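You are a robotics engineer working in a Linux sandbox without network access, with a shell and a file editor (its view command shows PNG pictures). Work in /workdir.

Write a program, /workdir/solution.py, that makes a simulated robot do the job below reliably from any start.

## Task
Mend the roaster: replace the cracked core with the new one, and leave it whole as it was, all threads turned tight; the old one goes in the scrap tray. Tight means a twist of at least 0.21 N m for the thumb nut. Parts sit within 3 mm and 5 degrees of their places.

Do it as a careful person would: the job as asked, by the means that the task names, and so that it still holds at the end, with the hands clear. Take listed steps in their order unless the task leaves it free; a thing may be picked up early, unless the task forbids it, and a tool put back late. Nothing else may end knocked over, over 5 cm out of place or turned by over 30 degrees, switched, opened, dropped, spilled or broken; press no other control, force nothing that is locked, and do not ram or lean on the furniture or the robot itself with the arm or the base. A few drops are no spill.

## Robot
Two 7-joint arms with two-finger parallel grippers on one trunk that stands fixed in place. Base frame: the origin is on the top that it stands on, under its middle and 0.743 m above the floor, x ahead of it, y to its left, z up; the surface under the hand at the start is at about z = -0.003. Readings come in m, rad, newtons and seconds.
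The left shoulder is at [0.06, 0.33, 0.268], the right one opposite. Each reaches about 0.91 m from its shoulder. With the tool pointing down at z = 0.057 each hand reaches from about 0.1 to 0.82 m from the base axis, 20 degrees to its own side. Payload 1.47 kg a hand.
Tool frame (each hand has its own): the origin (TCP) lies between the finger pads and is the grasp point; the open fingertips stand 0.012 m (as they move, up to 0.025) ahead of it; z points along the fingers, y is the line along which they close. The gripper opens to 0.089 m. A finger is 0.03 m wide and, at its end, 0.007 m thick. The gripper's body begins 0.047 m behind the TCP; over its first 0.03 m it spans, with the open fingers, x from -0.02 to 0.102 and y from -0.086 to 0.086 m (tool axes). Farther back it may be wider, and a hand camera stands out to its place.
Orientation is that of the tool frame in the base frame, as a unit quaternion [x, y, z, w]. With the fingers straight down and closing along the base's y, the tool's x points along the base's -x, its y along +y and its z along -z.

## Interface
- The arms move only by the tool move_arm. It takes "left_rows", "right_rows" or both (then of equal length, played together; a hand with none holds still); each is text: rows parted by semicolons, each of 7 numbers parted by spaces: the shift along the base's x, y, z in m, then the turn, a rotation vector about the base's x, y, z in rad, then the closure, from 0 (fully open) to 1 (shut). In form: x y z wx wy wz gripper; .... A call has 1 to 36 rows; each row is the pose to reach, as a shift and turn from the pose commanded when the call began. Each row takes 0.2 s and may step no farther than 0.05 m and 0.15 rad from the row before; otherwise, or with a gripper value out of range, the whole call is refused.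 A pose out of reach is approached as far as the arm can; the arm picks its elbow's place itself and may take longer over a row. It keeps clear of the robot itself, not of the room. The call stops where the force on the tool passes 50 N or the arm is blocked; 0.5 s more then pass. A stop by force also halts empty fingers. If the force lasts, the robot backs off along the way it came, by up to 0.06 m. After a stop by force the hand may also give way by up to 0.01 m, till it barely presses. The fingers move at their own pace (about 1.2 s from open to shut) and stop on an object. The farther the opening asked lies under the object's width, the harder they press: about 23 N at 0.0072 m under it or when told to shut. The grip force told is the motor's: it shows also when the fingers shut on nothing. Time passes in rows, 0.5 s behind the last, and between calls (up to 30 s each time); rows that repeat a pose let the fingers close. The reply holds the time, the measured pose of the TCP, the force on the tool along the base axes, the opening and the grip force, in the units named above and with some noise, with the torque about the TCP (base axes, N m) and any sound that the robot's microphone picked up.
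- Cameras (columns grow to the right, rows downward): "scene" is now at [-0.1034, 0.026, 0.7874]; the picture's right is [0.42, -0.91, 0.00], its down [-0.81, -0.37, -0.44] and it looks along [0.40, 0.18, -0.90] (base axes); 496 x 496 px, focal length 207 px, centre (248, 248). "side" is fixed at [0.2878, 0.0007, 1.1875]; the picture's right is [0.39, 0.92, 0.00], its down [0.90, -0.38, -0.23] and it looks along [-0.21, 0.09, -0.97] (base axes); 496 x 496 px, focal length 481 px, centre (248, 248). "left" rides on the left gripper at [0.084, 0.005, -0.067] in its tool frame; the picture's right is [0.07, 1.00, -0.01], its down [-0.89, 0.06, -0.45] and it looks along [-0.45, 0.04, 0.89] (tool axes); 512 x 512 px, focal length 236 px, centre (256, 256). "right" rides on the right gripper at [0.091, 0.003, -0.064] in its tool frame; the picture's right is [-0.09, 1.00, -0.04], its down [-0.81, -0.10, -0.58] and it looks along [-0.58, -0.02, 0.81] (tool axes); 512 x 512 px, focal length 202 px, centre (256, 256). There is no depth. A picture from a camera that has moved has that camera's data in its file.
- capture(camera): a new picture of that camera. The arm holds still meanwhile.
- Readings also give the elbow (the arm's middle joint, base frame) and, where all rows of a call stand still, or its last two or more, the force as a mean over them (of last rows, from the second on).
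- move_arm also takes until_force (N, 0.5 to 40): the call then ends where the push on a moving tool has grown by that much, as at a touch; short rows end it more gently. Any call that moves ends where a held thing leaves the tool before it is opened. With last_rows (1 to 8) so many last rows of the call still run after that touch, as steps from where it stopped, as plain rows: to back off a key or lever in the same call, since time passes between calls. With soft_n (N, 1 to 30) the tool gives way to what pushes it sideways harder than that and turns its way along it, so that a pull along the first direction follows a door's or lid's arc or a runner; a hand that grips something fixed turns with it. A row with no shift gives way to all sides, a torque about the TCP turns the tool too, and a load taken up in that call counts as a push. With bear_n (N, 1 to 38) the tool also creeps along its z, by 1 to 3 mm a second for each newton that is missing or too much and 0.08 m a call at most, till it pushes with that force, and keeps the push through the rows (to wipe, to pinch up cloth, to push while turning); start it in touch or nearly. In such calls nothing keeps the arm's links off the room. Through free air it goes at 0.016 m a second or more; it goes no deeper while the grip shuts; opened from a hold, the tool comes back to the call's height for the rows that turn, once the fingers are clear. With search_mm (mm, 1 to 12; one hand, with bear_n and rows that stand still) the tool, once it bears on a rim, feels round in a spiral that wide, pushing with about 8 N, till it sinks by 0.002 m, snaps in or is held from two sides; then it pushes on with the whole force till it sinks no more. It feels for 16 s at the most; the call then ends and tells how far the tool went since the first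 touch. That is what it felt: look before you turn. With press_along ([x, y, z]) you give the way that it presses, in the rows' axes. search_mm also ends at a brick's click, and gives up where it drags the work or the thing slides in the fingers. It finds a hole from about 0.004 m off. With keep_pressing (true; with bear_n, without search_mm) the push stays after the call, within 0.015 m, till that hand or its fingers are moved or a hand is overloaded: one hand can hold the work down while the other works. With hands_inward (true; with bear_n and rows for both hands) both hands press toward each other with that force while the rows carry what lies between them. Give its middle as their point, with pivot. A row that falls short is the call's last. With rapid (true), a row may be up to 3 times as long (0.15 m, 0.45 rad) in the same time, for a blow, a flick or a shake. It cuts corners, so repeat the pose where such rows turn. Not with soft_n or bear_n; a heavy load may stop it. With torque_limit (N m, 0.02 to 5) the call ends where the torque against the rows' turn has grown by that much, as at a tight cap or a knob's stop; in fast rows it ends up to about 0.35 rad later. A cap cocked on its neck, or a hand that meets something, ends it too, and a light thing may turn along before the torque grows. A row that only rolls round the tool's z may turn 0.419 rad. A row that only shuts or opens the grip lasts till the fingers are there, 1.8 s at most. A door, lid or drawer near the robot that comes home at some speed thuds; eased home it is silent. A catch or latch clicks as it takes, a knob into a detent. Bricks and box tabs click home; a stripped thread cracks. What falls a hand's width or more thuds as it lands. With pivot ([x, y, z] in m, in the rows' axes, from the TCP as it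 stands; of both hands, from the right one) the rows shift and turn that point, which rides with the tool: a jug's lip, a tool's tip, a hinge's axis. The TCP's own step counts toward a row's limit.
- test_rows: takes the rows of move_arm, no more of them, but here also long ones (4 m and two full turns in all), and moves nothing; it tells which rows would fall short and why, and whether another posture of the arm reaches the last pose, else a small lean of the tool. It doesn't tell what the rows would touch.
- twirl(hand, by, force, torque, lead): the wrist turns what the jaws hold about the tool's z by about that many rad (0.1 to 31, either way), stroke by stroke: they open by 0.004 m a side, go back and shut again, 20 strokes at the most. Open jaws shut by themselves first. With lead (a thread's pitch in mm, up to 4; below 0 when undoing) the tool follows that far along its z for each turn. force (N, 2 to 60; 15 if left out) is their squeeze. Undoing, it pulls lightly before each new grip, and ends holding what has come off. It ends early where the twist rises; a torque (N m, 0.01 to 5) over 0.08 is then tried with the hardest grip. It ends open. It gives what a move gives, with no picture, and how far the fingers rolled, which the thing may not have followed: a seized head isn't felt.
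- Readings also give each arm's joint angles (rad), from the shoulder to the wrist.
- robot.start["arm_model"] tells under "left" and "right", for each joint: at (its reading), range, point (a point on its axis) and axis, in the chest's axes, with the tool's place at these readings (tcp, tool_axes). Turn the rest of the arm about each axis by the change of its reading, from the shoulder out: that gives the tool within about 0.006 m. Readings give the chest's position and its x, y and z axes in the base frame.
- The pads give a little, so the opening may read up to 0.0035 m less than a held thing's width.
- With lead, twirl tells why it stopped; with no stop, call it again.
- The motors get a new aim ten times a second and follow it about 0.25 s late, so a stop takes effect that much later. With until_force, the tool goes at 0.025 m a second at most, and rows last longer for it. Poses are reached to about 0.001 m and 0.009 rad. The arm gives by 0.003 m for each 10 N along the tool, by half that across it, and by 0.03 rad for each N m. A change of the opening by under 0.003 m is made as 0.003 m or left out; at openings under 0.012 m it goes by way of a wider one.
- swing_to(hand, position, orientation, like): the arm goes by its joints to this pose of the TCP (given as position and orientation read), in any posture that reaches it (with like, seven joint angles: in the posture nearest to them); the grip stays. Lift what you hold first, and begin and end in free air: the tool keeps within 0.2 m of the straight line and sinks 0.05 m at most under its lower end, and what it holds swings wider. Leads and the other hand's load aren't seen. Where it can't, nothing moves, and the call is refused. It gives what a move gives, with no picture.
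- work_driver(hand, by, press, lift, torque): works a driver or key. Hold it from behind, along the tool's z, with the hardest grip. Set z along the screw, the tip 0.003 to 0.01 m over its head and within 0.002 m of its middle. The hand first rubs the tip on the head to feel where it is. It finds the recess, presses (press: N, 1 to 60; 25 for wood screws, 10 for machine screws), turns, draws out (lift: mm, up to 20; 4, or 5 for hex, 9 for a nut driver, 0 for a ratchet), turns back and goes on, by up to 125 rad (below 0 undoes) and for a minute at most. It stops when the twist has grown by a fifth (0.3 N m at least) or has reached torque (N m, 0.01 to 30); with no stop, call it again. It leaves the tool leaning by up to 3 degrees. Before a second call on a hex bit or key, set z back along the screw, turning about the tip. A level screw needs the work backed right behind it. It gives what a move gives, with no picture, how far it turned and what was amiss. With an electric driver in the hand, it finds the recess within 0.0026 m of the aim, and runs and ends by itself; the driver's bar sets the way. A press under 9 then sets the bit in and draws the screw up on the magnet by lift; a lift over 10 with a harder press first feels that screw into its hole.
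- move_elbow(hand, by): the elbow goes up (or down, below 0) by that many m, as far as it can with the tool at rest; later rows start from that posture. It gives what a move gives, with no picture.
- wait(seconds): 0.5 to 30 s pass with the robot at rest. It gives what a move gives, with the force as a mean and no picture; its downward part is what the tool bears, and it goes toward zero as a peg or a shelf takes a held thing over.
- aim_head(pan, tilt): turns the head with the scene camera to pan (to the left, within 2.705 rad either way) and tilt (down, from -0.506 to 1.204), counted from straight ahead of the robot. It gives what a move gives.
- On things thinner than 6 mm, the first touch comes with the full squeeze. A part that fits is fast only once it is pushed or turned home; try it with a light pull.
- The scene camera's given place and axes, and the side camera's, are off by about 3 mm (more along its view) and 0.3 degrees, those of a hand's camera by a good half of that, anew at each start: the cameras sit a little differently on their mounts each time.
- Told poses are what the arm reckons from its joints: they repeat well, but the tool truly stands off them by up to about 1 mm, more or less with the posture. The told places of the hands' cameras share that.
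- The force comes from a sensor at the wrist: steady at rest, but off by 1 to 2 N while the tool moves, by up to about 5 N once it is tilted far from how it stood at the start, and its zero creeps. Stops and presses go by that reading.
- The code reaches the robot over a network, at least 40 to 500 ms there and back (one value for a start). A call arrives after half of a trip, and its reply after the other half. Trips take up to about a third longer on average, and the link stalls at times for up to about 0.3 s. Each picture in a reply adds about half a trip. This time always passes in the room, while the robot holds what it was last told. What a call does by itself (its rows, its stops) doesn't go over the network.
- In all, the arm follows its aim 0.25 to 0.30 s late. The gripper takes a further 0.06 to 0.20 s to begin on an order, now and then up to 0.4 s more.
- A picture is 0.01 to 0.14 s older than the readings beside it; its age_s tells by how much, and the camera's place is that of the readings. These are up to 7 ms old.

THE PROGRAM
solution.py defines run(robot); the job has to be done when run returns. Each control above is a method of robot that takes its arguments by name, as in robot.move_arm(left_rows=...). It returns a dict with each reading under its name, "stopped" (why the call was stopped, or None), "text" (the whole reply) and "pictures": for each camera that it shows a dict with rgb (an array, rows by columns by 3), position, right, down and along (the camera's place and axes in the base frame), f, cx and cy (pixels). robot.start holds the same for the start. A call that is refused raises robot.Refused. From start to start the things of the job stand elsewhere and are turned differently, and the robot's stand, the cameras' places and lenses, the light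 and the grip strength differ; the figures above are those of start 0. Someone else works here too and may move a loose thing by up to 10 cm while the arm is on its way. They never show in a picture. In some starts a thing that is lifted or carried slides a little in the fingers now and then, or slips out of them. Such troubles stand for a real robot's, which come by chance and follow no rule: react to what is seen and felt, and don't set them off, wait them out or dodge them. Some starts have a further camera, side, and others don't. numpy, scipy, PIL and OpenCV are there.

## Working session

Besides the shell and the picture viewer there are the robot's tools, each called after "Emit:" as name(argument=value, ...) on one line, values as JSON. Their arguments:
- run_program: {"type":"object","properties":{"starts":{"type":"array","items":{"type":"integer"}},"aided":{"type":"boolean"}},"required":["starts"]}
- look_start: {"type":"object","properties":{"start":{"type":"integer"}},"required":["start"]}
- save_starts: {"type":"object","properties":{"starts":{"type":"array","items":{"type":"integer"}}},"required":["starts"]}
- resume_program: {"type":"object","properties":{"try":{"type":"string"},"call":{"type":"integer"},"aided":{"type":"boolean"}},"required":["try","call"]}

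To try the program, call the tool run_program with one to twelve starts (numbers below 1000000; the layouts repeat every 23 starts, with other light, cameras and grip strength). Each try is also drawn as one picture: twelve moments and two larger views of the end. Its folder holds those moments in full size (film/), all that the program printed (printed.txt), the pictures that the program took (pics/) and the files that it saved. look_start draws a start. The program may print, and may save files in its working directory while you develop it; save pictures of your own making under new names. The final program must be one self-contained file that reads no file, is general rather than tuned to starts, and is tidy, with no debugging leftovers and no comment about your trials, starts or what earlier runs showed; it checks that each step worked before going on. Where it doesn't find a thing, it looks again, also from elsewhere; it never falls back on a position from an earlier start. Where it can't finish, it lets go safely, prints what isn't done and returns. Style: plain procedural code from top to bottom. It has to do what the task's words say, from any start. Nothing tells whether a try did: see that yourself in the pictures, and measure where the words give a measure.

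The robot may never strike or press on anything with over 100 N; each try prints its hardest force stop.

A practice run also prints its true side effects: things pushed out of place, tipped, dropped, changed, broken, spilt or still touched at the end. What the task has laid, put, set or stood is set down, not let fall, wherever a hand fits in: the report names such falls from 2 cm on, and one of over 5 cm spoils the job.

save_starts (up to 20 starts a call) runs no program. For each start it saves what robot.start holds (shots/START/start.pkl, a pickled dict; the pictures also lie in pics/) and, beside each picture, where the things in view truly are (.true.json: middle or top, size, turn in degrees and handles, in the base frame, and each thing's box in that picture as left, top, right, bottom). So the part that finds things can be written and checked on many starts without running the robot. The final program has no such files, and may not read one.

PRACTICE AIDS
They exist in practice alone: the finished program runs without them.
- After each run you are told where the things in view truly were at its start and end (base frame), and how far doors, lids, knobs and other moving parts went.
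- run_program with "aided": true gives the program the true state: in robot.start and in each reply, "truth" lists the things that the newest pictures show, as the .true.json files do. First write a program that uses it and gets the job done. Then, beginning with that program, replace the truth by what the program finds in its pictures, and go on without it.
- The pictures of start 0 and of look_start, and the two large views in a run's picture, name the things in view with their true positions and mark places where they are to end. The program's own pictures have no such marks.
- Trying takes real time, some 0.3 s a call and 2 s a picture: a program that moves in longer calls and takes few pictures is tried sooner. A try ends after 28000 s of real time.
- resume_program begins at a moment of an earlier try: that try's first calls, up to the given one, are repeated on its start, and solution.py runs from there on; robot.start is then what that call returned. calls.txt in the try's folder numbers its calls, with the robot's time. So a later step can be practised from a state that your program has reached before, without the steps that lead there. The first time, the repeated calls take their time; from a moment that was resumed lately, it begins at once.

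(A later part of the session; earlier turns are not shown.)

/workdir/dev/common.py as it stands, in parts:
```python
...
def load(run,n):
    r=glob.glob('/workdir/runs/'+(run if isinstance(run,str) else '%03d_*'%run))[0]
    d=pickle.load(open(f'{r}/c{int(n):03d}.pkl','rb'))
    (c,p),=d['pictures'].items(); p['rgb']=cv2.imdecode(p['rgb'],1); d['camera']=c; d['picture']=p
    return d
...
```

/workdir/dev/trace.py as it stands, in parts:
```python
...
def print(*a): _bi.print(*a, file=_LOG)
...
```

```bash
cd /workdir && cat src/20_motion.py
```

```text
# ------------------------------------------------------------------ motion

class Setback(Exception):
    """A step did not work out."""


def take_in(reply):
    """Keep the readings of a reply."""
    for hand, arm in ARMS.items():
        if hand + "_position" in reply:
            arm.update(position=np.array(reply[hand + "_position"]),
                       tool=Rotation.from_quat(reply[hand + "_orientation"]).as_matrix(),
                       joints=np.array(reply[hand + "_joint angles"]),
                       gap=reply[hand + "_finger_gap"], squeeze=reply[hand + "_grip_force"],
                       force=np.array(reply.get(hand + "_mean force", reply[hand + "_wrist_force"])),
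                       moment=np.array(reply[hand + "_moment"]))
    return reply


def call(control, **arguments):
    """Use one of the robot's controls; a refusal counts as a setback."""
    try:
        return take_in(getattr(STATE["robot"], control)(**arguments))
    except STATE["robot"].Refused as refusal:
        raise Setback(f"{control} was refused: {refusal}") from None


def grips(hand):
    """Whether the opening and the squeeze are those of a hold on what the hand went for."""
    arm = ARMS[hand]
    return arm["squeeze"] > 8 and abs(arm["gap"] - arm["width"]) < 0.006


def checked(hand, reply):
    """A reply, provided that it tells of no stop but one asked for and of no lost load."""
    if reply["stopped"] and "asked" not in reply["stopped"]:
        raise Setback(f"the {hand} arm was {reply['stopped']}")
    for name in parts_that_are(hand):
        if not grips(hand):
            raise Setback(f"the {name} has left the {hand} hand")
    return reply


def note_aim(hand, position, tool):
    """Keep the pose that rows start from: the one last asked for, unless the arm did not get there."""
    arm = ARMS[hand]
    there = (np.linalg.norm(position - arm["position"]) < 0.004
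             and np.linalg.norm(turn_between(tool, arm["tool"])) < 0.025)
    arm["aim"], arm["aimed tool"] = (position, tool) if there else (arm["position"], arm["tool"])
    return there


def closure_for(gap):
    return float(np.clip(1 - gap / FULL_GAP, 0, 1))


def play(hand, rows, **options):
    """Run rows of shift, turn and closure with one hand."""
    arm, last = ARMS[hand], np.array(rows[-1])
    text = "; ".join(" ".join(f"{value:.5f}" for value in row) for row in rows)
    reply = call("move_arm", **{hand + "_rows": text}, **options)
    arm["closure"], shift = last[6], last[:3]
    if not reply["stopped"]:
        there = note_aim(hand, arm["aim"] + shift, about(last[3:6]) @ arm["aimed tool"])
        if not there and "out of reach" in reply["text"]:
            raise Setback(f"the {hand} arm falls short")
    elif "row's line" in reply["stopped"]:
        done = (arm["position"] - arm["aim"]) @ shift / (shift @ shift + 1e-12)
        note_aim(hand, arm["aim"] + done * shift, arm["aimed tool"])
    else:
        note_aim(hand, arm["position"], arm["tool"])
    return checked(hand, reply)


def move(hand, position=None, tool=None, gap=None, step=0.04, rest=0, **options):
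    """Go straight to a pose; rest is the number of still rows at the end."""
    arm = ARMS[hand]
    shift = np.zeros(3) if position is None else position - arm["aim"]
    turn = np.zeros(3) if tool is None else turn_between(arm["aimed tool"], tool)
    closure = arm["closure"] if gap is None else closure_for(gap)
    count = max(np.linalg.norm(shift) / step, np.linalg.norm(turn) / 0.14)
    count = int(np.clip(np.ceil(count), 1, 36 - rest))
    shares = np.r_[np.arange(1, count + 1) / count, np.ones(rest)]
    return play(hand, [[*(shift * s), *(turn * s), closure] for s in shares], **options)


def rise(hand, distance, step=0.02, **options):
    return move(hand, ARMS[hand]["aim"] + UP * distance, step=step, **options)


def lower(hand, distance, step=0.0015):
    """Go down by a distance at most; True where something is felt, twice over, on the way."""
    bottom = ARMS[hand]["position"][2] - distance
    for _ in range(3):
        height = ARMS[hand]["aim"][2]
        if not rise(hand, bottom - height, step, until_force=3.0)["stopped"]:
            return False
        if ARMS[hand]["position"][2] > height - 0.001:
            break
    return True


def seed_postures(hand, positions, tools):
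    """For each pose, a random posture that nearly reaches it."""
    pool = random_postures(hand, 6000)
    axes, origins = chain(hand, pool)
    have, want = origins[:, 8] - ARMS[hand]["shoulder"], positions - ARMS[hand]["shoulder"]
    misfit = cdist(np.c_[np.hypot(*want.T[:2]), want[:, 2]], np.c_[np.hypot(*have.T[:2]), have[:, 2]])
    nearest = np.argpartition(misfit, 60, axis=1)
    drawn = nearest[np.arange(len(want)), STATE["dice"].integers(60, size=len(want))]
    swivel = bearing(want.T) - bearing(have[drawn].T)
    roll = bearing(tools[:, :, 0].T) - bearing(axes[drawn, 8, :, 0].T) - swivel
    seeds = pool[drawn]
    seeds[:, 0] = wrapped(seeds[:, 0] - SIDE[hand] * swivel)
    seeds[:, 6] = wrapped(seeds[:, 6] + SIDE[hand] * roll)
    return seeds


def follow(hand, joints, positions, tools):
    """The postures that rows pass through, from each start along its list of poses."""
    sweep, worst = [], 0.0
    for k in range(positions.shape[1]):
        before = max(k - 1, 0)
        shift = positions[:, k] - positions[:, before]
        turn = turn_between(tools[:, before], tools[:, k])
        count = int(max(np.abs(shift).max() / 0.045, np.abs(turn).max() / 0.35)) + 1
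        for share in np.arange(1, count + 1) / count:
            joints, miss = solve_joints(hand, joints, positions[:, before] + share * shift,
                                        about(share * turn) @ tools[:, before], 3 if k else 7)
            sweep.append(joints)
            worst = np.maximum(worst, miss)
    return np.stack(sweep, 1), worst < 0.002


def joint_distance(first, second):
    return np.linalg.norm(np.subtract(second, first) * JOINT_WEIGHTS, axis=-1)


def try_postures(hand, seeds, ways, outfit, skip):
    """For each posture and its way, the postures that it leads through and the least room on them."""
    positions, tools = (np.array([[pose[k] for pose in way] for way in ways]) for k in (0, 1))
    sweeps, reached = follow(hand, seeds, positions, tools)
    room = np.where(reached & is_easy(sweeps[:, 0]), AMPLE_ROOM, -1.0)
    for k in range(sweeps.shape[1]):
        hopeful = np.flatnonzero(room > -0.01)
        if len(hopeful):
            here = slack(hand, sweeps[hopeful, k], outfit, skip, alone=True)
            room[hopeful] = np.minimum(room[hopeful], here)
    return sweeps, room


def best_plan(hand, ways, outfit, skip=(), costs=0.0, tries=400):
    """The best of several ways (lists of poses), with a posture that keeps it clear.

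    Gives None where none is clear.
    """
    index = np.resize(np.arange(len(ways)), tries)
    seeds = seed_postures(hand, *map(np.array, zip(*(ways[i][0] for i in index))))
    seeds[:len(ways)] = ARMS[hand]["joints"]
    sweeps, room = try_postures(hand, seeds, [ways[i] for i in index], outfit, skip)
    if -0.01 < room.max() < 0.012:
        leaders = np.resize(np.argsort(-room)[:min(20, np.sum(room > -0.01))], 200)
        index, seeds = index[leaders], sweeps[leaders, 0]
        seeds[20:] += STATE["dice"].normal(size=(180, 7)) * 0.3
        sweeps, room = try_postures(hand, seeds, [ways[i] for i in index], outfit, skip)
    journey = joint_distance(ARMS[hand]["joints"], sweeps[:, 0])
    writhing = np.abs(np.diff(sweeps[:, :, :6], axis=1)).max(2, initial=0.0).sum(1)
    twisting = (sweeps[:, 0, [2, 4]] ** 2).sum(1) + 2 * (np.abs(sweeps[:, 0, 1]) < 0.07)
    failures = (joint_distance(np.reshape(ARMS[hand]["dead ends"], (-1, 1, 7)), sweeps[:, 0]) < 0.8).sum(0)
    score = (room - 0.003 * journey - 0.002 * writhing - 0.001 * twisting - 0.02 * failures
             - np.maximum(ROOM_ENOUGH - room, 0.0) * 2 - np.broadcast_to(costs, len(ways))[index])
    best = np.where(room > 0, score, -np.inf).argmax()
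    if room[best] <= 0:
        return None
    return {"hand": hand, "index": index[best], "way": ways[index[best]], "sweep": sweeps[best],
            "room": room[best], "score": score[best], "failures": failures[best],
            "outfit": outfit, "skip": skip}


def path_through(stops):
    """Postures close together along the swings from each stop to the next."""
    return np.vstack([np.linspace(first, second, int(joint_distance(first, second) / 0.035) + 3)
                      for first, second in zip(stops, stops[1:])])


def is_gentle(hand, first, second):
    """Whether a swing keeps the tool near its straight line, and a load upright."""
    axes, origins = chain(hand, np.linspace(first, second, 9))
    tcp, lean = origins[:, 8], np.arccos(np.clip(-axes[:, 8, 2, 2], -1, 1))
    return (tcp[:, 2].min() > min(tcp[0, 2], tcp[-1, 2]) - 0.035
            and cdist(tcp, np.linspace(tcp[0], tcp[-1], 12)).min(1).max() < 0.15
            and lean.max() < max(lean[0], lean[-1]) + (0.15 if parts_that_are(hand) else 0.4))


def legs(hand, first, second):
    """The stops of the fewest gentle swings from one posture to another, or None."""
    for count in range(1, 5):
        stops = np.linspace(first, second, count + 1)
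        stops[1:-1] = levelled(hand, stops[1:-1])
        if is_easy(stops[1:-1]).all() and all(is_gentle(hand, *ends) for ends in zip(stops, stops[1:])):
            return stops
    return None


def swing_is_clear(hand, first, second, outfit, alone, margin):
    """Whether the way from one posture to another keeps its distance from everything."""
    stops = legs(hand, first, second)
    if stops is None:
        return False
    path = path_through(stops)
    steps = np.arange(len(path))
    for some in (np.r_[steps[::5], -1], steps):
        room = slack(hand, path[some], outfit, alone=alone)
        eased = np.minimum(room[0] + 0.002 * steps, room[-1] + 0.002 * steps[::-1]) - 0.004
        wanted = np.clip(min(room[0], room[-1]) - 0.002, NARROW_MARGIN, margin)
        if (room < np.minimum(eased, wanted)[some]).any():
            return False
    return True


def grow(hand, tree, target, allowed):
    """Add a step toward a posture to a tree of routes; gives the new route, if any."""
    route = tree[joint_distance([route[-1] for route in tree], target).argmin()]
    distance = joint_distance(route[-1], target)
    if distance > 0.7:
        target = levelled(hand, [route[-1] + (target - route[-1]) * 0.55 / distance])[0]
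    if allowed(route[-1], target):
        tree.append(route + [target])
        return tree[-1]
    return None


def find_route(hand, goal, alone, patience=5000):
    """The stops on the way to a posture: by way of lifts, or else by two random trees that meet.

    The trees also grow toward postures that the arm has come by, and in the end through narrow gaps.
    """
    outfit, dice, ends = outfit_of(hand), STATE["dice"], np.array([ARMS[hand]["joints"], goal])
    least, margin = max(slack(hand, ends, outfit, alone=alone).min(), NARROW_MARGIN), SWING_MARGIN

    def clear(first, second):
        return swing_is_clear(hand, first, second, outfit, alone, margin)

    def allowed(first, second):
        return (is_easy(second) and slack(hand, second, outfit, alone=alone)[0] >= min(least, margin)
                and clear(first, second))

    axes, origins = chain(hand, ends)
    lifts = np.outer([0.04, 0.08, 0.13, 0.19, 0.26], UP)
    trees = [[[end]] + [[end, up] for up in solve_joints(hand, [end] * 5, tcp + lifts, tool, 6)[0]
                        if allowed(end, up)]
             for end, tcp, tool in zip(ends, origins[:, 8], axes[:, 8])]
    pairs = sorted(((out, back[::-1]) for out in trees[0] for back in trees[1]),
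                   key=lambda pair: route_length(pair[0] + pair[1]))
    routes = next(([out + home] for out, home in pairs if clear(out[-1], home[0])), [])
    for turn in range(0 if routes else patience):
        own, other = trees[turn % 2], trees[1 - turn % 2]
        margin = SWING_MARGIN if turn < 1200 else NARROW_MARGIN
        target = own[dice.integers(len(own))][-1] + dice.uniform(0.15, 0.9) * dice.normal(size=7)
        if turn % 5 == 0:
            target = dice.choice([goal] + ARMS[hand]["trail"]) + 0.05 * dice.normal(size=7)
        out = back = grow(hand, own, levelled(hand, [target])[0], allowed)
        for _ in range(12):
            back = back and grow(hand, other, out[-1], allowed)
            if back and back[-1] is out[-1]:
                routes.append(shortened((out + back[-2::-1])[::1 - 2 * (turn % 2)], clear))
                break
        if routes and len(routes) + turn / 100 > 6:
            break
    if not routes:
        return None
    best = min(routes, key=route_length)
    return [ends[0]] + [stop for pair in zip(best, best[1:]) for stop in legs(hand, *pair)[1:]]


def shortened(stops, clear):
    """A route without the stops that can be passed by."""
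    route, here = [stops[0]], 0
    while here < len(stops) - 1:
        here = next(k for k in range(len(stops) - 1, here, -1)
                    if k == here + 1 or clear(stops[here], stops[k]))
        route.append(stops[here])
    return route


def route_length(stops):
    return (0.3 + joint_distance(stops[:-1], stops[1:])).sum()


def swing(hand, first, second):
    """Swing from one posture to another, but go by rows where the robot finds that too near to itself."""
    axes, origins = chain(hand, second)
    position, tool = origins[0, 8], axes[0, 8]
    try:
        reply = call("swing_to", hand=hand, position=position.round(5).tolist(),
                     orientation=Rotation.from_matrix(tool).as_quat().round(6).tolist(),
                     like=second.round(4).tolist())
    except Setback:
        if joint_distance(first, second) < 0.15:
            move(hand, position, tool, step=0.02)
        else:
            swing(hand, first, (first + second) / 2)
            swing(hand, (first + second) / 2, second)
    else:
        note_aim(hand, position, tool)
        checked(hand, reply)


def swing_along(hand, stops):
    """Swing through some postures; False where the arm strays from them."""
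    for joints in stops:
        ARMS[hand]["trail"].append(joints)
        swing(hand, ARMS[hand]["joints"], joints)
        if np.abs(ARMS[hand]["joints"] - joints).max() > 0.14:
            return False
    return True


def make_way(hand, postures, outfit):
    """Take the other arm out of the space that this one needs; False where it is still in it."""
    other = OTHER[hand]
    centres, radii = arm_balls(hand, postures, outfit)
    needed = (centres[:, UPPER_ARM:].reshape(-1, 3), np.tile(radii[UPPER_ARM:], len(postures)))

    def distances(joints):
        own, own_radii = arm_balls(other, joints)
        return np.concatenate([ball_distances(own[k:k + 40, UPPER_ARM:], own_radii[UPPER_ARM:], *needed)
                               for k in range(0, len(own), 40)])

    now = ARMS[other]["joints"]
    present = distances(now)[0]
    if present > 0.045:
        return True
    near = levelled(other, now + STATE["dice"].normal(size=(400, 7)) * 0.5)
    rests = np.vstack([near[is_easy(near)], random_postures(other, 800)])
    rests[:, 6] = np.clip(now[6], -2.7, 2.7)
    room = slack(other, rests, outfit_of(other))
    usable = (room > 0.004) & (chain(other, rests)[1][:, 8, 2] > 0.22)
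    rests, room = rests[usable], room[usable]
    gaps = distances(np.vstack([rests, now]))[:-1]
    score = (np.minimum(gaps, 0.07) + 0.2 * np.minimum(gaps, 0.15) + np.minimum(room, 0.025)
             - 0.012 * joint_distance(now, rests))
    score[gaps < present + 0.008] = -np.inf
    for patience in (100, 100, 300, 300, 1200):
        if score.max(initial=-np.inf) == -np.inf:
            break
        rest = rests[score.argmax()]
        route = find_route(other, rest, False, patience)
        if route and swing_along(other, route[1:]):
            break
        score -= 0.03 * (joint_distance(rests, rest) < 0.8) * (route is None)
    return distances(ARMS[other]["joints"])[0] >= SELF_MARGIN


def travel(plan):
    """Swing to the beginning of a plan, with the other arm out of the way; False where there is no route."""
    hand, sweep = plan["hand"], plan["sweep"]
    outfit = np.vstack([outfit_of(hand), plan["outfit"]])
    STATE["plan"] = plan
    for _ in range(6):
        route = find_route(hand, sweep[0], alone=True)
        if route and not make_way(hand, np.vstack([path_through(route)[::4], sweep]), outfit):
            route = make_way(hand, sweep, outfit) and find_route(hand, sweep[0], alone=False)
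        if not route:
            break
        if swing_along(hand, route[1:]) or still_clear(plan):
            return True
    give_up_plan()
    return False


def give_up_plan():
    """Note that the latest plan has failed, so that another is chosen next."""
    plan = STATE.pop("plan", None)
    if plan:
        ARMS[plan["hand"]]["dead ends"].append(plan["sweep"][0])


def still_clear(plan):
    """Whether the hand is at a plan's beginning, in a posture that serves as well."""
    hand = plan["hand"]
    positions, tools = (np.array([part]) for part in zip(*plan["way"]))
    if np.linalg.norm(positions[0, 0] - ARMS[hand]["position"]) > 0.005:
        return False
    sweeps, reached = follow(hand, ARMS[hand]["joints"], positions, tools)
    room = slack(hand, sweeps[0], plan["outfit"], plan["skip"]).min()
    return reached[0] and room > plan["room"] / 2
```

```bash
cd /workdir && cat src/60_handling.py
```

```text
# ---------------------------------------------------------------- handling

FACET = np.pi / 6
# The ways to take a part, best first: the hand's lean, where along the fingertips
# the part is held and, on a thread, the stroke in facets.
NUT_STYLES = [(0.0, 0.0, 10), (0.0, 0.0, 8), (0.0, 0.0, 6), (0.0, 0.0, 4), (0.22, 0.003, 4),
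              (0.32, -0.001, 4), (0.3, 0.003, 2), (0.42, 0.001, 2), (0.48, 0.0, 1)]
PLAIN_STYLES = [(0.0, 0.0, 0), (0.25, 0.005, 0), (0.45, 0.009, 0), (0.45, 0.0, 0)]
# The same for a nut that lies close by something.
CORNER_STYLES = [(0.0, -0.01), (0.25, -0.01), (0.0, 0.01), (0.4, -0.007)]
# Where a part is tried round its seat, in units of its play.
FEELING_ROUND = [(0, 0), (1, 0), (-1, 0), (0.5, 0.9), (-0.5, -0.9), (-0.5, 0.9), (0.5, -0.9),
                 (2, 0), (-2, 0)]


def has_fallen_over(name):
    return THINGS[name]["where"] == "loose" and is_round([name]) and tilt_of(name) > 0.55


def nominal_hold(name, lean=0.0, along=0.0, end=0.0):
    """A part's pose in the tool's frame when it is taken with a lean, from one end."""
    kind, tool = kind_of(name), pointing_down(end, lean)
    aside, above = STATE["scale"] * np.array(kind["grip"])
    tips = np.array([along, 0.0, tip_reach(STATE["scale"] * kind["width"])])
    spot = UP * (above + (0.013 - along) * np.sin(lean)) - aside * heading(end)
    return tips - spot @ tool, tool.T


def rescue_hold(name, lean, turn=0.0, along=0.0):
    """The same for a part that lies anyhow, with the hand's lean counted from the vertical."""
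    above, width, depth = STATE["scale"] * np.array(fallen_kind_of(name)["rescue"])
    place, axes = pose_of(name)
    tool = pointing_down(bearing(axes[:, 1]) + np.pi / 2 + turn, lean)
    spot = place + (0.65 if along else 1.0) * above * axes[:, 2]
    dip = 0.012 * abs(np.sin(lean)) - along * np.sin(lean)
    depth = min(depth, (spot[2] - bottom_of(name) - 0.002 - dip) / np.cos(lean))
    return [along, 0.0, tip_reach(width) - depth] + (place - spot) @ tool, tool.T @ axes


def styles_for(name, places):
    """The ways to hold a part at some places, best first: for each its holds and its stroke."""
    ends = [0.0] if is_round([name]) and tilt_of(name) < 0.1 else [0.0, np.pi]
    if has_fallen_over(name):
        styles = [([rescue_hold(name, lean)], 0.0) for lean in (0.42, 0.22, 0.0, -0.3)]
    else:
        usual = NUT_STYLES if "nut" in name and "seated" in places else PLAIN_STYLES
        styles = [([nominal_hold(name, lean, along, end) for end in ends], facets * FACET)
                  for lean, along, facets in usual]
    if "nut" in name and places == ["loose"]:
        styles += [([rescue_hold(name, lean, turn, along) for turn in YAWS[::2]], 0.0)
                   for lean, along in CORNER_STYLES]
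    return styles


def jaws_for(name):
    """How wide a part is where it is taken, and how wide the fingers come."""
    kind = fallen_kind_of(name)
    if THINGS[name]["where"] in ARMS:
        width = ARMS[THINGS[name]["where"]]["width"]
    else:
        width = STATE["scale"] * (kind["rescue"][1] if has_fallen_over(name) else kind["width"])
    return width, kind["opening"] if width < kind["opening"] else FULL_GAP


def hold_of(name):
    return THINGS[name]["place"], THINGS[name]["axes"]


def hold_on_edge(name, lean):
    """A hold that stands a slanting part on its lowest point, with the hand at a lean."""
    (place, axes), tool = hold_of(name), pointing_down(0.0, lean)
    hull = place + STATE["scale"] * hull_of(name) @ axes.T
    return hull[(hull @ tool[2]).argmin()], tool.T


def hand_pose(hold, place, axes):
    """The tool's pose that has a held part at a place."""
    tool = axes @ hold[1].T
    return place - tool @ hold[0], tool


def parking_scores(name, hands, taken):
    """How well each cell suits a part: bare, clear of some blocks and within reach of the hands.

    Between both hands it is to have room for a hand from any side.
    """
    berth = max(kind_of(name)["berth"], 0.11 * (len(hands) > 1))
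    room = np.minimum(depth_in(STATE["bare"]) + 0.015, STATE["clutter"])
    room = np.minimum(room, block_distances(grid_at(-0.4), taken).min(2))
    score = np.minimum(room - berth, 0.0) * 3 + np.minimum(room - berth, 0.03)
    score -= 0.1 * np.abs(apart(GRID.T, pose_of("base")[0]).T - 0.15 - berth)
    score -= 0.5 * np.maximum(0.16 - depth_in(inside(SHAPES["table"], -0.3)), 0)
    for hand in ARMS:
        reach = apart(GRID.T, ARMS[hand]["shoulder"]).T
        score -= np.maximum(0.18 - reach, 0) + (hand in hands) * np.maximum(np.abs(reach - 0.43) - 0.18, 0)
    return np.where(room < 0.6 * kind_of(name)["berth"], -np.inf, score)


def parking_spots(name, hands):
    """Some places for a part, each with its drawback; they leave room for the larger parts still to come."""
    taken, seated = obstacles(("table", name)), parts_that_are("seated")
    for later in ("jacket", "yoke"):
        if later in seated and "new core" not in seated and kind_of(later)["berth"] > kind_of(name)["berth"]:
            score = np.max([parking_scores(later, [hand], taken) for hand in ARMS], axis=0)
            taken.append(block(GRID.reshape(-1, 2)[score.argmax()], 0.0, 0.065))
    score, spots = parking_scores(name, hands, taken), []
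    while len(spots) < 8 and score.max() > -np.inf:
        cell = np.unravel_index(score.argmax(), score.shape)
        spots.append((at_height(GRID[cell], STATE["table"]), -0.3 * score[cell]))
        score[apart(GRID.T, GRID[cell]).T < 0.07] = -np.inf
    return spots


def tray_spots():
    """The middle of the tray and places toward its sides, each with its drawback."""
    _, _, yaw, *half_size = SHAPES["tray"][0][:5]
    spare = np.clip(np.subtract(half_size, TRAY_MARGIN), 0.0, 0.035)
    shifts = [about(UP * yaw) @ [*spare * [x, y], 0.0] for x in (0, 1, -1) for y in (0, 1, -1)]
    return [(STATE["tray"] + shift, 0.5 * np.linalg.norm(shift)) for shift in shifts]


def is_handy(hand, name, spot):
    """Whether a hand could take a part from a place on the table."""
    hold = nominal_hold(name)
    ways = [[hand_pose(hold, spot, axes)] for axes in about(np.outer(YAWS, UP))]
    return bool(best_plan(hand, ways, hand_balls(hand, kind_of(name)["opening"]), ["table", name], tries=100))


def choices_at(hand, name, where):
    """The poses open to a part at a place, with their drawbacks; and what the fingers may touch."""
    turns = about(np.outer(YAWS, UP))
    if where == "seated":
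        spots, skip = [(seat_of(name), 0.0)], parts_that_are("seated")
        if name == "yoke":
            turns = [pose_of(name if name in skip else "base")[1]]
        elif "nut" in name:
            turns = about(np.outer(np.linspace(-np.pi, np.pi, 48, endpoint=False), UP))
        elif "core" in name:
            clear_of_rods = np.add.outer([0, np.pi], [-0.8, -0.5, -0.25, 0.25, 0.5, 0.8])
            turns = about(np.outer(clear_of_rods, UP)) @ pose_of("base")[1]
    elif where == "loose":
        spots, skip = [(pose_of(name)[0], 0.0)], ["table", name]
        skip += [b for b in obstacles() if b[-1] < bottom_of(name) + 0.004
                 or block_distances(middle_of(name), [b]) < 0]
        if tilt_of(name) > 3.0:
            turns = turns @ pose_of(name)[1]
        elif not is_round([name]) or tilt_of(name) > 0.1:
            turns = [pose_of(name)[1]]
    elif where == "tray":
        spots, skip = tray_spots(), ["table", "tray"]
    else:
        spots = parking_spots(name, [hand] if where == "aside" else list(ARMS))
        turns, skip = turns[::2], ["table", name]
        if where == "midway":
            spots = [(spot, cost + 0.05 * (not is_handy(OTHER[hand], name, spot))) for spot, cost in spots]
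    return [(spot, axes, cost) for spot, cost in spots for axes in turns
            if 0.12 < apart(spot, ARMS[hand]["shoulder"]) < 0.8], skip


def plan_at(hand, name, hold, where, stroke=0.0):
    """A plan to take a part where it is, or to put it: seated, in the tray, aside or midway."""
    (choices, skip), lift = choices_at(hand, name, where), 0.09
    if where == "seated":
        lift = max(0.05, on_part("base", UP * 0.205)[2] - seat_of(name)[2])
    stages = [(lift, 0.0), (0.0, 0.0)]
    if stroke and where == "seated":
        stages += [(0.0, stroke * share) for share in (0.25, 0.5, 0.75, 1.0)] + [(lift, stroke)]
    ways = [[hand_pose(hold, spot + UP * height, about(UP * turn) @ axes) for height, turn in stages]
            for spot, axes, _ in choices]
    slanting = ways and ways[0][0][1][2, 2] > -0.85
    if slanting:
        ways = [[(way[0][0], pointing_down(bearing(way[0][1][:, 0])))] + way for way in ways]
    costs = np.array([choice[2] for choice in choices])
    outfit = hand_balls(hand, jaws_for(name)[1])
    if where in ("aside", "midway") and name == "yoke":
        outfit = np.vstack([outfit, load_balls(name, hold)])
    plan = ways and best_plan(hand, ways, outfit, skip, costs, tries=min(400 + 8 * len(ways), 800))
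    if not plan or slanting and plan["room"] < ROOM_ENOUGH / 2:
        return None
    spot, axes, _ = choices[plan["index"]]
    return {**plan, "hold": hold, "spot": spot, "axes": axes, "lift": lift, "stroke": stroke,
            "where": where}


def choose_hold(name, places, senses=(1, -1)):
    """A plan for the first of some places, with a hand and a hold that serve at all of them, or None.

    It is in the first style that has room, or else in the roomiest. The senses
    are those in which a nut turns at these places.
    """
    options = []
    for rank, (holds, stroke) in enumerate(styles_for(name, places)):
        for hand, hold in product(ARMS, holds):
            plans = list(takewhile(bool, (plan_at(hand, name, hold, where, sense * stroke)
                                          for where, sense in zip(places, senses))))
            if len(plans) == len(places):
                ease = min(min(plan["room"], ROOM_ENOUGH) - 0.005 * plan["failures"] for plan in plans)
                merit = ease - 0.0004 * rank + 0.03 * sum(plan["score"] for plan in plans)
                options.append((merit, ease, plans[0]))
        if any(ease >= ROOM_ENOUGH for _, ease, _ in options):
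            break
    return max(options, key=lambda option: option[0])[2] if options else None


def choose_grip(name, goal):
    """A plan to take a part, if there is one, and where it can then go: to its goal or midway."""
    here, errand = THINGS[name]["where"], goal if tilt_of(name) < 0.1 else "midway"
    for spare in (0.005, 0.015, 0.025):
        trim_clutter(name, spare)
        if tilt_of(name) < 1.7 and (plan := choose_hold(name, [here, errand])):
            return plan, errand
        if plan := choose_hold(name, [here]):
            return plan, "midway"
    return None, None


def dragging_plan(name, hand, length):
    """A plan that sets the open fingers astride a lying tube's foot end and draws them along its axis."""
    radius, axis = STATE["scale"] * kind_of(name)["walls"][0][0], heading(bearing(pose_of(name)[1][:, 2]))
    gap = min(1.5 * radius, FULL_GAP)
    above = np.sqrt(radius ** 2 - (gap / 2) ** 2) + tip_reach(gap)
    astride = on_part(name, UP * 0.035) + UP * above
    stages = ((0.07, 0.0), (0.0, 0.0), (0.0, length), (0.07, length))
    ways = [[(astride + UP * height - pull * axis, pointing_down(bearing(way * axis)))
             for height, pull in stages] for way in (1, -1)]
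    skip = ["table", name] + [other for other in parts_that_are("loose") if not kind_of(other)["walls"]]
    plan = best_plan(hand, ways, np.vstack([hand_balls(hand, gap), [0.0, 0.0, above, radius]]), skip)
    return plan and {**plan, "gap": gap, "pull": -length * axis}


def drag_out(name):
    """Pull a lying tube out of a corner, where a hand has room for that."""
    for length, hand in product((0.1, 0.05), ARMS):
        plan = dragging_plan(name, hand, length)
        if plan and travel(plan):
            move(hand, gap=plan["gap"])
            if recheck_part(name, [look(hand)]) and lower(hand, 0.09, 0.005):
                move(hand, ARMS[hand]["aim"] + plan["pull"], step=0.004, bear_n=12.0)
                shift_model([name], plan["pull"])
                rise(hand, 0.07)
            return


def free_pulls(name, length):
    """The level shifts that best bring a lying part away from other things without brushing them."""
    pulls = length * np.array([heading(yaw) for yaw in YAWS])
    swept = on_part(name, hull_of(name)) + np.multiply.outer(np.linspace(0, 1, 6), pulls)[:, :, None]
    room = block_distances(swept, obstacles(("table", name))).min(3)
    room = np.minimum(room, clutter_distances(swept)).min(2)
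    from_edge = on_map(depth_in(inside(SHAPES["table"], -0.3)), middle_of(name) + pulls)
    score = np.minimum(room[-1], from_edge - 0.1) + 4 * room.min(0)
    return pulls[np.argsort(-score)[:2]]


def hooking_plan(name, hand, pull):
    """A plan that puts the shut fingers into a lying part's bore and draws it away."""
    spots = on_part(name, ring(kind_of(name)["bore"] - 0.02, 0.002, count=6)[:, :3])
    stages, ways, costs = (UP * 0.07, 0.0, pull, pull + UP * 0.07), [], []
    for spot, yaw, lean in product(spots, YAWS, (0.0, 0.3, 0.6)):
        tool = pointing_down(yaw, lean)
        position = spot + UP * 0.012 * np.sin(lean) - tip_reach(0.0) * tool[:, 2]
        ways.append([(position + stage, tool) for stage in stages])
        costs.append(lean * (0.02 - 0.01 * np.cos(yaw - bearing(pull))))
    return best_plan(hand, ways, hand_balls(hand, 0.0), ["table", name], costs, tries=900)


def hook_out(name):
    """Pull a flat part out of a corner by its bore, where a hand has room for that."""
    before = pose_of(name)[0]
    for pull, hand in product([*free_pulls(name, 0.1), *free_pulls(name, 0.06)], ARMS):
        if plan := hooking_plan(name, hand, pull):
            move(hand, gap=0.0)
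        if plan and travel(plan):
            if recheck_part(name, [look(hand)]):
                move(hand, ARMS[hand]["aim"] + at_height(pose_of(name)[0] - before, 0.0))
                if lower(hand, 0.055, 0.004) or lower(hand, 0.015):
                    rise(hand, 0.001)
                move(hand, ARMS[hand]["aim"] + pull, step=0.004, until_force=6.0)
                shift_model([name], pull)
                rise(hand, 0.07)
            return


def reach_for(name, plan):
    """Put the open fingers round a part; False where it has turned out to be elsewhere."""
    hand, kind, views = plan["hand"], kind_of(name), []
    ARMS[hand]["width"], opening = jaws_for(name)
    if abs(ARMS[hand]["gap"] - opening) > 0.003:
        move(hand, gap=opening)
    if not travel(plan):
        raise Setback(f"the {hand} arm finds no clear route to the {name}")
    over = STATE["scale"] * (kind["solids"][-1][-1] - kind["grip"][1]) + 0.014
    over += 0.025 * has_fallen_over(name)
    for _ in range(2):
        views.append(look(hand))
        if not recheck_part(name, views):
            return False
        place, axes = pose_of(name)
        if is_round([name]):
            axes = about(np.cross(plan["axes"][:, 2], axes[:, 2])) @ plan["axes"]
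            set_pose(name, place, axes)
        if np.linalg.norm(turn_between(plan["axes"], axes)) > 0.2:
            return False
        move(hand, *hand_pose(plan["hold"], place + UP * over, axes))
    depth = hand_pose(plan["hold"], place, axes)[0][2]
    if lower(hand, ARMS[hand]["position"][2] - depth, 0.004):
        if ARMS[hand]["position"][2] > depth + 0.004:
            raise Setback(f"the fingers met something above the {name}")
        rise(hand, 0.001)
    return True


def close_on(name, hand):
    """Shut the fingers on a part, and check by their opening that they have it."""
    arm = ARMS[hand]
    arm["idle force"], arm["idle moment"] = arm["force"], arm["moment"]
    move(hand, gap=0.0)
    if "nut" in name and has_fallen_over(name):
        arm["width"] = np.clip(arm["gap"], 0.014, arm["width"])
    if not grips(hand):
        raise Setback(f"the fingers did not close on the {name}")


def pick(name, goal):
    """Take a part up, if it is still where it was seen, and note where the hand can bring it."""
    plan, errand = choose_grip(name, goal)
    if not plan:
        if has_fallen_over(name) and kind_of(name)["walls"]:
            drag_out(name)
        elif name in parts_that_are("loose") and "bore" in kind_of(name):
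            hook_out(name)
        if name in parts_that_are("loose"):
            lose(name)
        raise Setback(f"no hand can get at the {name}")
    hand = plan["hand"]
    if not reach_for(name, plan):
        return
    close_on(name, hand)
    gently = kind_of(name)["entry"] + 0.004 if plan["where"] == "seated" else 0.006
    if plan["where"] == "seated" and plan["stroke"]:
        unscrew(name, plan)
    set_pose(name, *pose_of(name), hand)
    THINGS[name]["place"][1] = 0.0
    ARMS[hand].update(errand=errand, stroke=-plan["stroke"], hold=plan["hold"])
    start = ARMS[hand]["aim"]
    if rise(hand, gently, 0.003, until_force=9.0)["stopped"]:
        move(hand, start, step=0.003, until_force=12.0)
        let_go(name, plan["where"])
        raise Setback(f"the {name} is caught")
    rise(hand, plan["lift"] - gently)


def let_go(name, where):
    """Open the fingers round a part that is borne by something, and lift them off it."""
    hand, opening = THINGS[name]["where"], jaws_for(name)[1]
    set_pose(name, *pose_of(name), where)
    move(hand, gap=opening)
    rise(hand, 0.05 if "nut" in name and where == "seated" else 0.065)


def set_down(name, plan):
    """Stand a held part on the table or in the tray; True where it is then seen there."""
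    hand, spot = plan["hand"], plan["spot"]
    view = look(hand)
    if not recheck_neighbours(spot, view):
        return False
    if plan["where"] == "tray" and not (STATE.pop("tray confirmed", False) or tray_has_stayed(view)):
        STATE["tray confirmed"] = recheck_tray()
        return False
    known = recheck_hold(name, view)
    hold = plan["hold"] if "on edge" in plan else hold_of(name)
    if np.linalg.norm(turn_between(hold[1], plan["hold"][1])) > 0.1:
        return False
    position, tool = hand_pose(hold, spot, plan["axes"])
    move(hand, at_height(position, ARMS[hand]["aim"][2]), tool)
    touched = (lower(hand, ARMS[hand]["position"][2] - position[2] - 0.005, 0.005)
               or lower(hand, 0.012 if known else 0.04))
    if not touched or ARMS[hand]["position"][2] > position[2] + 0.02:
        STATE["bare"] &= apart(GRID.T, spot).T > 0.04
        raise Setback(f"the {name} did not come down where it should")
    set_pose(name, at_height(pose_of(name)[0], spot[2]), plan["axes"])
    let_go(name, "loose")
    if len(plan["way"]) > 2:
        move(hand, *plan["way"][0])
    if len(plan["way"]) > 2 or "on edge" in plan:
        lose(name)
        return False
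    return recheck_part(name, [look(hand)])


def insert(name, plan):
    """Line a held part up with its seat and lower it in, feeling round where it rests on a rim.

    A nut is first stood off-centre on its rod, to feel how high the rod ends.
    """
    hand, kind = plan["hand"], kind_of(name)
    views, entry, proud = [], STATE["scale"] * kind["entry"], 0.003

    def line_up(offset=0.0):
        place = at_height(seat_of(name) + offset, pose_of(name)[0][2])
        axes = plan["axes"] if is_round([name]) else pose_of("base")[1]
        move(hand, *hand_pose(hold_of(name), place, axes))

    def check_hold():
        views.append(look(hand))
        if not (recheck_hold(name, views[-1]) and holds_well(name)):
            raise Setback(f"the {name} has slid in the fingers")

    for next_height in (entry + 0.022, entry + 0.004):
        check_hold()
        if not recheck_roaster(views):
            withdraw(hand)
            return False
        support = [PARTS[name][2]]
        fit(support, views, level_spread(support, 0.0007, 0.01), least=0.6)
        line_up()
        if lower(hand, height_of(name) - next_height, 0.005):
            raise Setback(f"the {name} met something above its seat")
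    if "nut" in name:
        line_up(0.004 * ARMS[hand]["tool"][:, 1])
        if not lower(hand, 0.008):
            raise Setback(f"the {name} does not meet its rod")
        sight = pose_of(name)[0] - views[-1]["position"]
        shift_model(seated_but(name), sight / sight[2] * (height_of(name) - entry))
        rise(hand, 0.002)
        proud = entry - 0.0022
    for x, y in FEELING_ROUND:
        line_up(plan["axes"] @ [x, y, 0] * kind["play"])
        touched = lower(hand, height_of(name) + 0.004)
        if touched and height_of(name) >= proud and "nut" not in name:
            check_hold()
        if touched and height_of(name) < proud:
            return True
        rise(hand, 0.003)
    raise Setback(f"the {name} does not go into its seat")


def holds_well(name):
    """Whether a part still sits in the fingers much as it was taken."""
    (place, axes), taken = hold_of(name), ARMS[THINGS[name]["where"]]["hold"]
    if "nut" in name and abs(place[0] - taken[0][0]) > 0.0015:
        return False
    return np.linalg.norm(turn_between(axes, taken[1])) < 0.1


def follow_nut(name):
    """A nut seen close by its rod can only be on it; turn the roaster's model to agree."""
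    (middle, axes), place, seat = pose_of("base"), pose_of(name)[0], seat_of(name)
    if 0.002 < apart(place, seat) < 0.011:
        turn = about(UP * (bearing(place - middle) - bearing(seat - middle)))
        move_model(seated_but(name), middle, turn @ axes)


def sits_right(name, views, proud=0.0):
    """Whether pictures show a part in its seat, or so much above it."""
    fit_roaster(seated_but(name), views)
    if fit([name], views, level_spread([name], 0.0015, 0.01, 0.002)) < least_share(name):
        lose(name)
        return False
    if "nut" in name:
        follow_nut(name)
    miss = pose_of(name)[0] - seat_of(name)
    return np.linalg.norm(miss - UP * np.clip(miss[2], 0.0, proud)) < 0.003


def refit(name, plan):
    """Put a held part in its seat, and see that it is there."""
    hand = plan["hand"]
    if not insert(name, plan):
        return False
    place, axes = pose_of(name)
    set_pose(name, place, about(UP * bearing(axes[:, 0])))
    if plan["stroke"]:
        run_down(name, plan)
        set_pose(name, *pose_of(name), hand)
    let_go(name, "seated")
    if not sits_right(name, [look(hand)], 0.003 if plan["stroke"] else 0.0):
        raise Setback(f"the {name} does not sit right")
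    return True


def deliver(name, goal):
    """Take a held part where its hand can bring it; True where it is then at its goal."""
    hand = THINGS[name]["where"]
    arm = ARMS[hand]
    plan = (plan_at(hand, name, hold_of(name), arm["errand"], arm["stroke"])
            or plan_at(hand, name, hold_of(name), "midway"))
    axis = hold_of(name)[1][:, 2]
    for lean in sorted((-1.05, -0.9, -0.75, 0.0),
                       key=lambda lean: 0.1 * abs(lean) - pointing_down(0.0, lean)[2] @ axis):
        if plan is None:
            plan = plan_at(hand, name, hold_on_edge(name, lean), "midway")
            plan = plan and {**plan, "on edge": True}
    if plan is None:
        raise Setback(f"there is no place to put the {name}")
    if not travel(plan):
        raise Setback(f"the {hand} arm finds no clear route with the {name}")
    done = refit(name, plan) if plan["where"] == "seated" else set_down(name, plan)
    return done and goal in (plan["where"], "aside")


def withdraw(hand):
    """Bring a hand up clear of everything, open unless it carries a part."""
    arm, turn = ARMS[hand], 0.0
    for attempt in range(8):
        for name in parts_that_are(hand):
            if not grips(hand):
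                lose(name)
        try:
            if not parts_that_are(hand) and arm["closure"] > 0.9:
                move(hand, gap=arm["gap"] + 0.014)
            centres, radii = arm_balls(hand)
            if (block_distances(centres[0], obstacles(["walls"])).min(1) - radii)[BODY:].min() > 0.015:
                return
            if turn:
                move(hand, tool=about(UP * turn) @ arm["aimed tool"], torque_limit=0.2)
            rise(hand, 0.03, 0.005, until_force=9.0)
            turn = 0.0
        except Setback as setback:
            print(f"While drawing back, {setback}.")
            turn = 0.2 * (-1) ** attempt * ("short" in str(setback))
```

```bash
cd /workdir && cat dev/views.py; cat dev/build.sh; cat dev/x_sync.py | head -40; ls runs/067_start169/pics | grep png | sed -n '40,75p' | tr '\n' ' '; python3 - <<'E'
import json,glob
for f in sorted(glob.glob('/workdir/runs/067_start169/pics/*.json')):
    n=int(f.split('/')[-1][:3])
    if 195<=n<=222:
        d=json.load(open(f)); print(f.split('/')[-1], {k:(v if not isinstance(v,list) else [round(x,3) for x in v]) for k,v in d.items() if k in('position','along')})
E
```

```text
# views.py COLS run:start:call ...
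exec(open('/workdir/dev/common.py').read())
cols=int(sys.argv[1]); ims=[];lab=[]
for a in sys.argv[2:]:
    r,s,n=map(int,a.split(':')); v=revive(r,s,n); im=draw(v,k=2)
    ims.append(cv2.resize(im,(min(1560//cols,780),)*2,interpolation=cv2.INTER_AREA)); lab.append(a)
mont(ims,cols,'/workdir/pics/m.png',lab)
#!/bin/bash
# build.sh [stop step] [resume dir] [resume step] ; extra code from $EXTRA
cd /workdir
R=None
if [ -n "$2" ]; then N=$(grep "== STEP $3 " runs/$2/log.txt | sed 's/.*after call \([0-9]*\).*/\1/'); R="('/workdir/runs/$2', $3, $N)"; echo resume call $N; fi
( cat src/*.py dev/trace.py $EXTRA; echo "_STOP, _RESUME = ${1:-99}, $R" ) > solution.py
python3 -m pyflakes solution.py 2>/dev/null | grep -v redefinition; python3 -m py_compile solution.py
_plain_work = work
def work():
    call("wait", seconds=0.5)
    for hand, arm in ARMS.items():
        note_aim(hand, arm["position"], arm["tool"]); arm["closure"] = closure_for(arm["gap"])
    return _plain_work()
200_right.png 206_right.png 214_right.png 225_right.png 232_right.png 238_right.png 240_right.png 252_right.png 254_right.png 256_right.png 258_right.png 261_right.png 263_right.png 265_right.png 267_right.png 271_right.png 273_right.png 275_right.png 277_right.png 281_right.png 283_right.png 285_right.png 287_right.png 290_right.png 292_right.png 294_right.png 296_right.png 298_right.png 301_right.png 305_right.png 307_right.png 310_left.png 313_left.png 195_right.json {'position': [0.199, 0.006, 0.261], 'along': [-0.203, 0.546, -0.813]}
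200_right.json {'position': [0.199, 0.006, 0.262], 'along': [-0.202, 0.542, -0.816]}
206_right.json {'position': [0.199, 0.006, 0.262], 'along': [-0.204, 0.546, -0.812]}
214_right.json {'position': [0.199, 0.006, 0.262], 'along': [-0.203, 0.548, -0.811]}
```

```bash
cd /workdir && ls runs/067_start169 | head; python3 - <<'E'
import json,glob
fs=sorted(glob.glob('/workdir/runs/067_start169/pics/*.json'))
for f in fs:
    n=int(f.split('/')[-1][:3])
    if 310<=n<=420:
        d=json.load(open(f)); print(f.split('/')[-1], [[round(x,2) for x in d[k]] for k in('position','along')], d.get('t'))
print(d.keys())
E
```

```text
calls.txt
film
film.png
pics
printed.txt
solution.py
310_left.json [[0.38, 0.28, 0.34], [0.03, 0.45, -0.89]] None
313_left.json [[0.48, 0.28, 0.34], [0.03, 0.45, -0.89]] None
dict_keys(['position', 'right', 'down', 'along', 'f', 'cx', 'cy', 'age_s'])
```

```bash
cd /workdir && python3 - <<'E'
import json,glob
fs=sorted(glob.glob('/workdir/runs/067_start169/pics/*.json'))
for f in fs:
    n=int(f.split('/')[-1][:3])
    if 225<=n<=270:
        d=json.load(open(f)); print(f.split('/')[-1], [[round(x,2) for x in d[k]] for k in('position','along')])
import cv2,numpy as np
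ims=[cv2.imread(f'/workdir/runs/067_start169/pics/{n}_right.png') for n in (238,240,252,254,256,258)]
cv2.imwrite('/workdir/pics/m.png',np.vstack([np.hstack(ims[:3]),np.hstack(ims[3:])]))
E
cat dev/trace.py | head -90
```

```text
225_right.json [[-0.04, 0.2, 0.18], [0.39, -0.43, -0.81]]
232_right.json [[-0.04, 0.19, 0.16], [0.39, -0.43, -0.81]]
238_right.json [[0.18, 0.25, 0.34], [-0.01, -0.58, -0.81]]
240_right.json [[0.18, 0.25, 0.31], [-0.01, -0.58, -0.81]]
252_right.json [[0.48, -0.43, 0.34], [-0.58, 0.01, -0.81]]
254_right.json [[0.48, -0.33, 0.34], [-0.58, 0.01, -0.81]]
256_right.json [[0.34, -0.31, 0.34], [-0.54, -0.2, -0.81]]
258_right.json [[0.3, -0.21, 0.34], [-0.54, -0.21, -0.81]]
261_right.json [[0.05, -0.05, 0.34], [0.21, -0.54, -0.81]]
263_right.json [[-0.05, -0.08, 0.34], [0.21, -0.54, -0.81]]
265_right.json [[0.42, -0.41, 0.34], [-0.58, 0.01, -0.81]]
267_right.json [[0.42, -0.31, 0.34], [-0.58, 0.02, -0.81]]


# ---- development tracing
import pickle as _pk, time as _tm, builtins as _bi, traceback as _tb
_LOG = open('log.txt', 'w', buffering=1)
def print(*a): _bi.print(*a, file=_LOG)
_N = [0, _tm.process_time(), 0]
def _fmt(v, p=4): return np.array2string(np.array(v), precision=p, suppress_small=True, max_line_width=300, separator=',').replace(' ', '')
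_plain_call = call
def _state(): return dict(STATE={k: v for k, v in STATE.items() if k not in ('robot', 'mapped')}, ARMS=ARMS, THINGS=THINGS, SHAPES=SHAPES)
def call(control, **a):
    cpu = _tm.process_time() - _N[1]
    try: r = _plain_call(control, **a)
    except Setback as e:
        print('#  REFUSED', e); raise
    finally: _N[1] = _tm.process_time()
    _N[0] += 1; _N[2] = r.get('t') or _N[2]
    h = a.get('hand') or a.get('camera') or ('left' if 'left_rows' in a else 'right')
    ex = {k: v for k, v in r.items() if not k.startswith(('left_', 'right_', 'chest', 'head ', 'left joints', 'right joints', 'stopped', 'stops so', 'hardest')) and k not in ('text', 'pictures', 'truth', 't', 'taken')}
    op = {k: v for k, v in a.items() if k not in ('hand', 'camera', 'left_rows', 'right_rows', 'position', 'orientation', 'like')}
    s = f"#{_N[0]} {_N[2]} {control[:5]} {h[0]}" + (f" cpu{cpu:.1f}" if cpu > 2 else '')
    if h in ARMS and control != 'capture':
        A = ARMS[h]
        s += f" {_fmt(A['position'])} y{bearing(A['tool'][:,0]):.2f} F{_fmt(A['force'],1)} Mz{A['moment'][2]} g{A['gap']}/{A['squeeze']:.0f}"
        if 'like' in a: s += f" q{_fmt(A['joints'],2)} dq{np.abs(A['joints']-a['like']).max():.2f}"
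    if 'truth' in r: STATE['truth'] = r['truth']
    if h in ARMS and control != 'capture':
        if _YAW[0]: s += ' NUT' + str([(t['yaw'], t['foot_top_z'][0]) for t in STATE.get('truth', []) if t['name'] == 'thumb nut' and 'centre' in t and apart(t['centre'], A['position']) < 0.04])
        for n in parts_that_are(h): s += ' ' + _err(n).replace(' tilt ', 't')
    st = r['stopped'] or ''
    print(s, ' '.join(f'{k[:5]}={v}' for k, v in op.items()), 'TOUCH' if 'as much as' in st else 'TORQUE' if 'torque grew' in st else st, ex or '')
    if r.get('pictures'):
        d = {k: v for k, v in r.items() if k != 'text'}
        d['pictures'] = {c: {k: (cv2.imencode('.png', v)[1] if k == 'rgb' else v) for k, v in p.items()} for c, p in r['pictures'].items()}
        d.update(ARMS=ARMS, THINGS=THINGS, SHAPES=SHAPES, scale=STATE['scale'], table=STATE['table'])
        _pk.dump(d, open('c%03d.pkl' % _N[0], 'wb'))
        if 'truth' in r: STATE['truth'] = r['truth']
    return r
_TN = {'base': 'roaster base', 'jacket': 'roaster jacket', 'yoke': 'clamp yoke', 'lid': 'roaster lid', 'first nut': 'thumb nut', 'second nut': 'thumb nut'}
def _err(name):
    ts = [t for t in STATE.get('truth', []) if t['name'] == _TN.get(name, name) and 'centre' in t]
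    if not ts or name not in THINGS: return ''
    p = pose_of(name)[0]; t = min(ts, key=lambda t: apart(t['centre'], p))
    if name == 'base': return f"true {t['centre'][:2]} {t['yaw']} z{(p[2]-t['foot_top_z'][0])*1000:.1f}"
    return f"err{_fmt((p - at_height(t['centre'], t['foot_top_z'][0])) * 1000, 1)} tilt {t['tilt']}/{np.degrees(np.arccos(min(1,pose_of(name)[1][2,2]))):.1f}"
_plain_fit, _plain_find, _deep = fit, find, [0]
def fit(names, views, *a, **k):
    p = pose_of(names[0])[0]; sh = _plain_fit(names, views, *a, **k)
    if not _deep[0]: print(f"   fit {names[0]}{'+' * (len(names) > 1)} {THINGS[names[0]]['where']} {sh:.2f} d{_fmt((pose_of(names[0])[0] - p) * 1000, 1)}", _err(names[0]))
    return sh
def find(names, views, *a, **k):
    _deep[0] += 1
    try: r = _plain_find(names, views, *a, **k)
    finally: _deep[0] -= 1
    print(f"   find {names[0]} {r}", _fmt(pose_of(names[0])[0]) if r else '', _err(names[0]))
    return r
_plain_ff = find_fallen
def find_fallen(name, *a, **k):
    _deep[0] += 1
    try: r = _plain_ff(name, *a, **k)
    finally: _deep[0] -= 1
    print(f"   fallen {name} {r}", _fmt(pose_of(name)[0]) if r else '', _err(name))
    return r
_plain_lose = lose
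def lose(name):
    print('== LOST', name, _fmt(pose_of(name)[0], 3), [(t['centre'], t['tilt']) for t in STATE.get('truth', []) if t['name'] == _TN.get(name, name) and 'centre' in t]); _plain_lose(name)
_plain_twist, _YAW = twist_on, [0]
def twist_on(name, hand):
    t = _plain_twist(name, hand); print(f'   twist {t:.2f}'); return t
_plain_travel = travel
def travel(plan):
    print('  plan', plan['hand'], plan.get('where'), f"room {plan['room']:.3f}", *(['lean %.2f stroke %.1f' % (np.arccos(min(1, -plan['hold'][1][2, 2])), plan['stroke']), _fmt(plan['spot'], 3)] if 'hold' in plan else []))
    return _plain_travel(plan)
_plain_step = do_step
def do_step(k):
    if _RESUME and k < _RESUME[1]: return True
    name, goal = STEPS[k]; _pk.dump(_state(), open('step%02d.pkl' % k, 'wb'))
    print(f"== STEP {k} {name} {goal} after call {_N[0]} t {_N[2]} scale {STATE['scale']:.4f} table {STATE['table']:.4f}")
    if k >= _STOP: raise SystemExit
    return _plain_step(k)
_plain_run = run
def run(robot):
    try:
        if _RESUME:
            d = _pk.load(open(_RESUME[0] + '/step%02d.pkl' % _RESUME[1], 'rb')); _N[0] = _RESUME[2]
            for k in d: globals()[k].update(d[k])
            STATE['robot'] = robot
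            STATE.setdefault('tight', set()); [a.setdefault('trail', []) for a in ARMS.values()]
            print('Not done', work())
            for hand in ARMS: persist(stand_back, hand)
```

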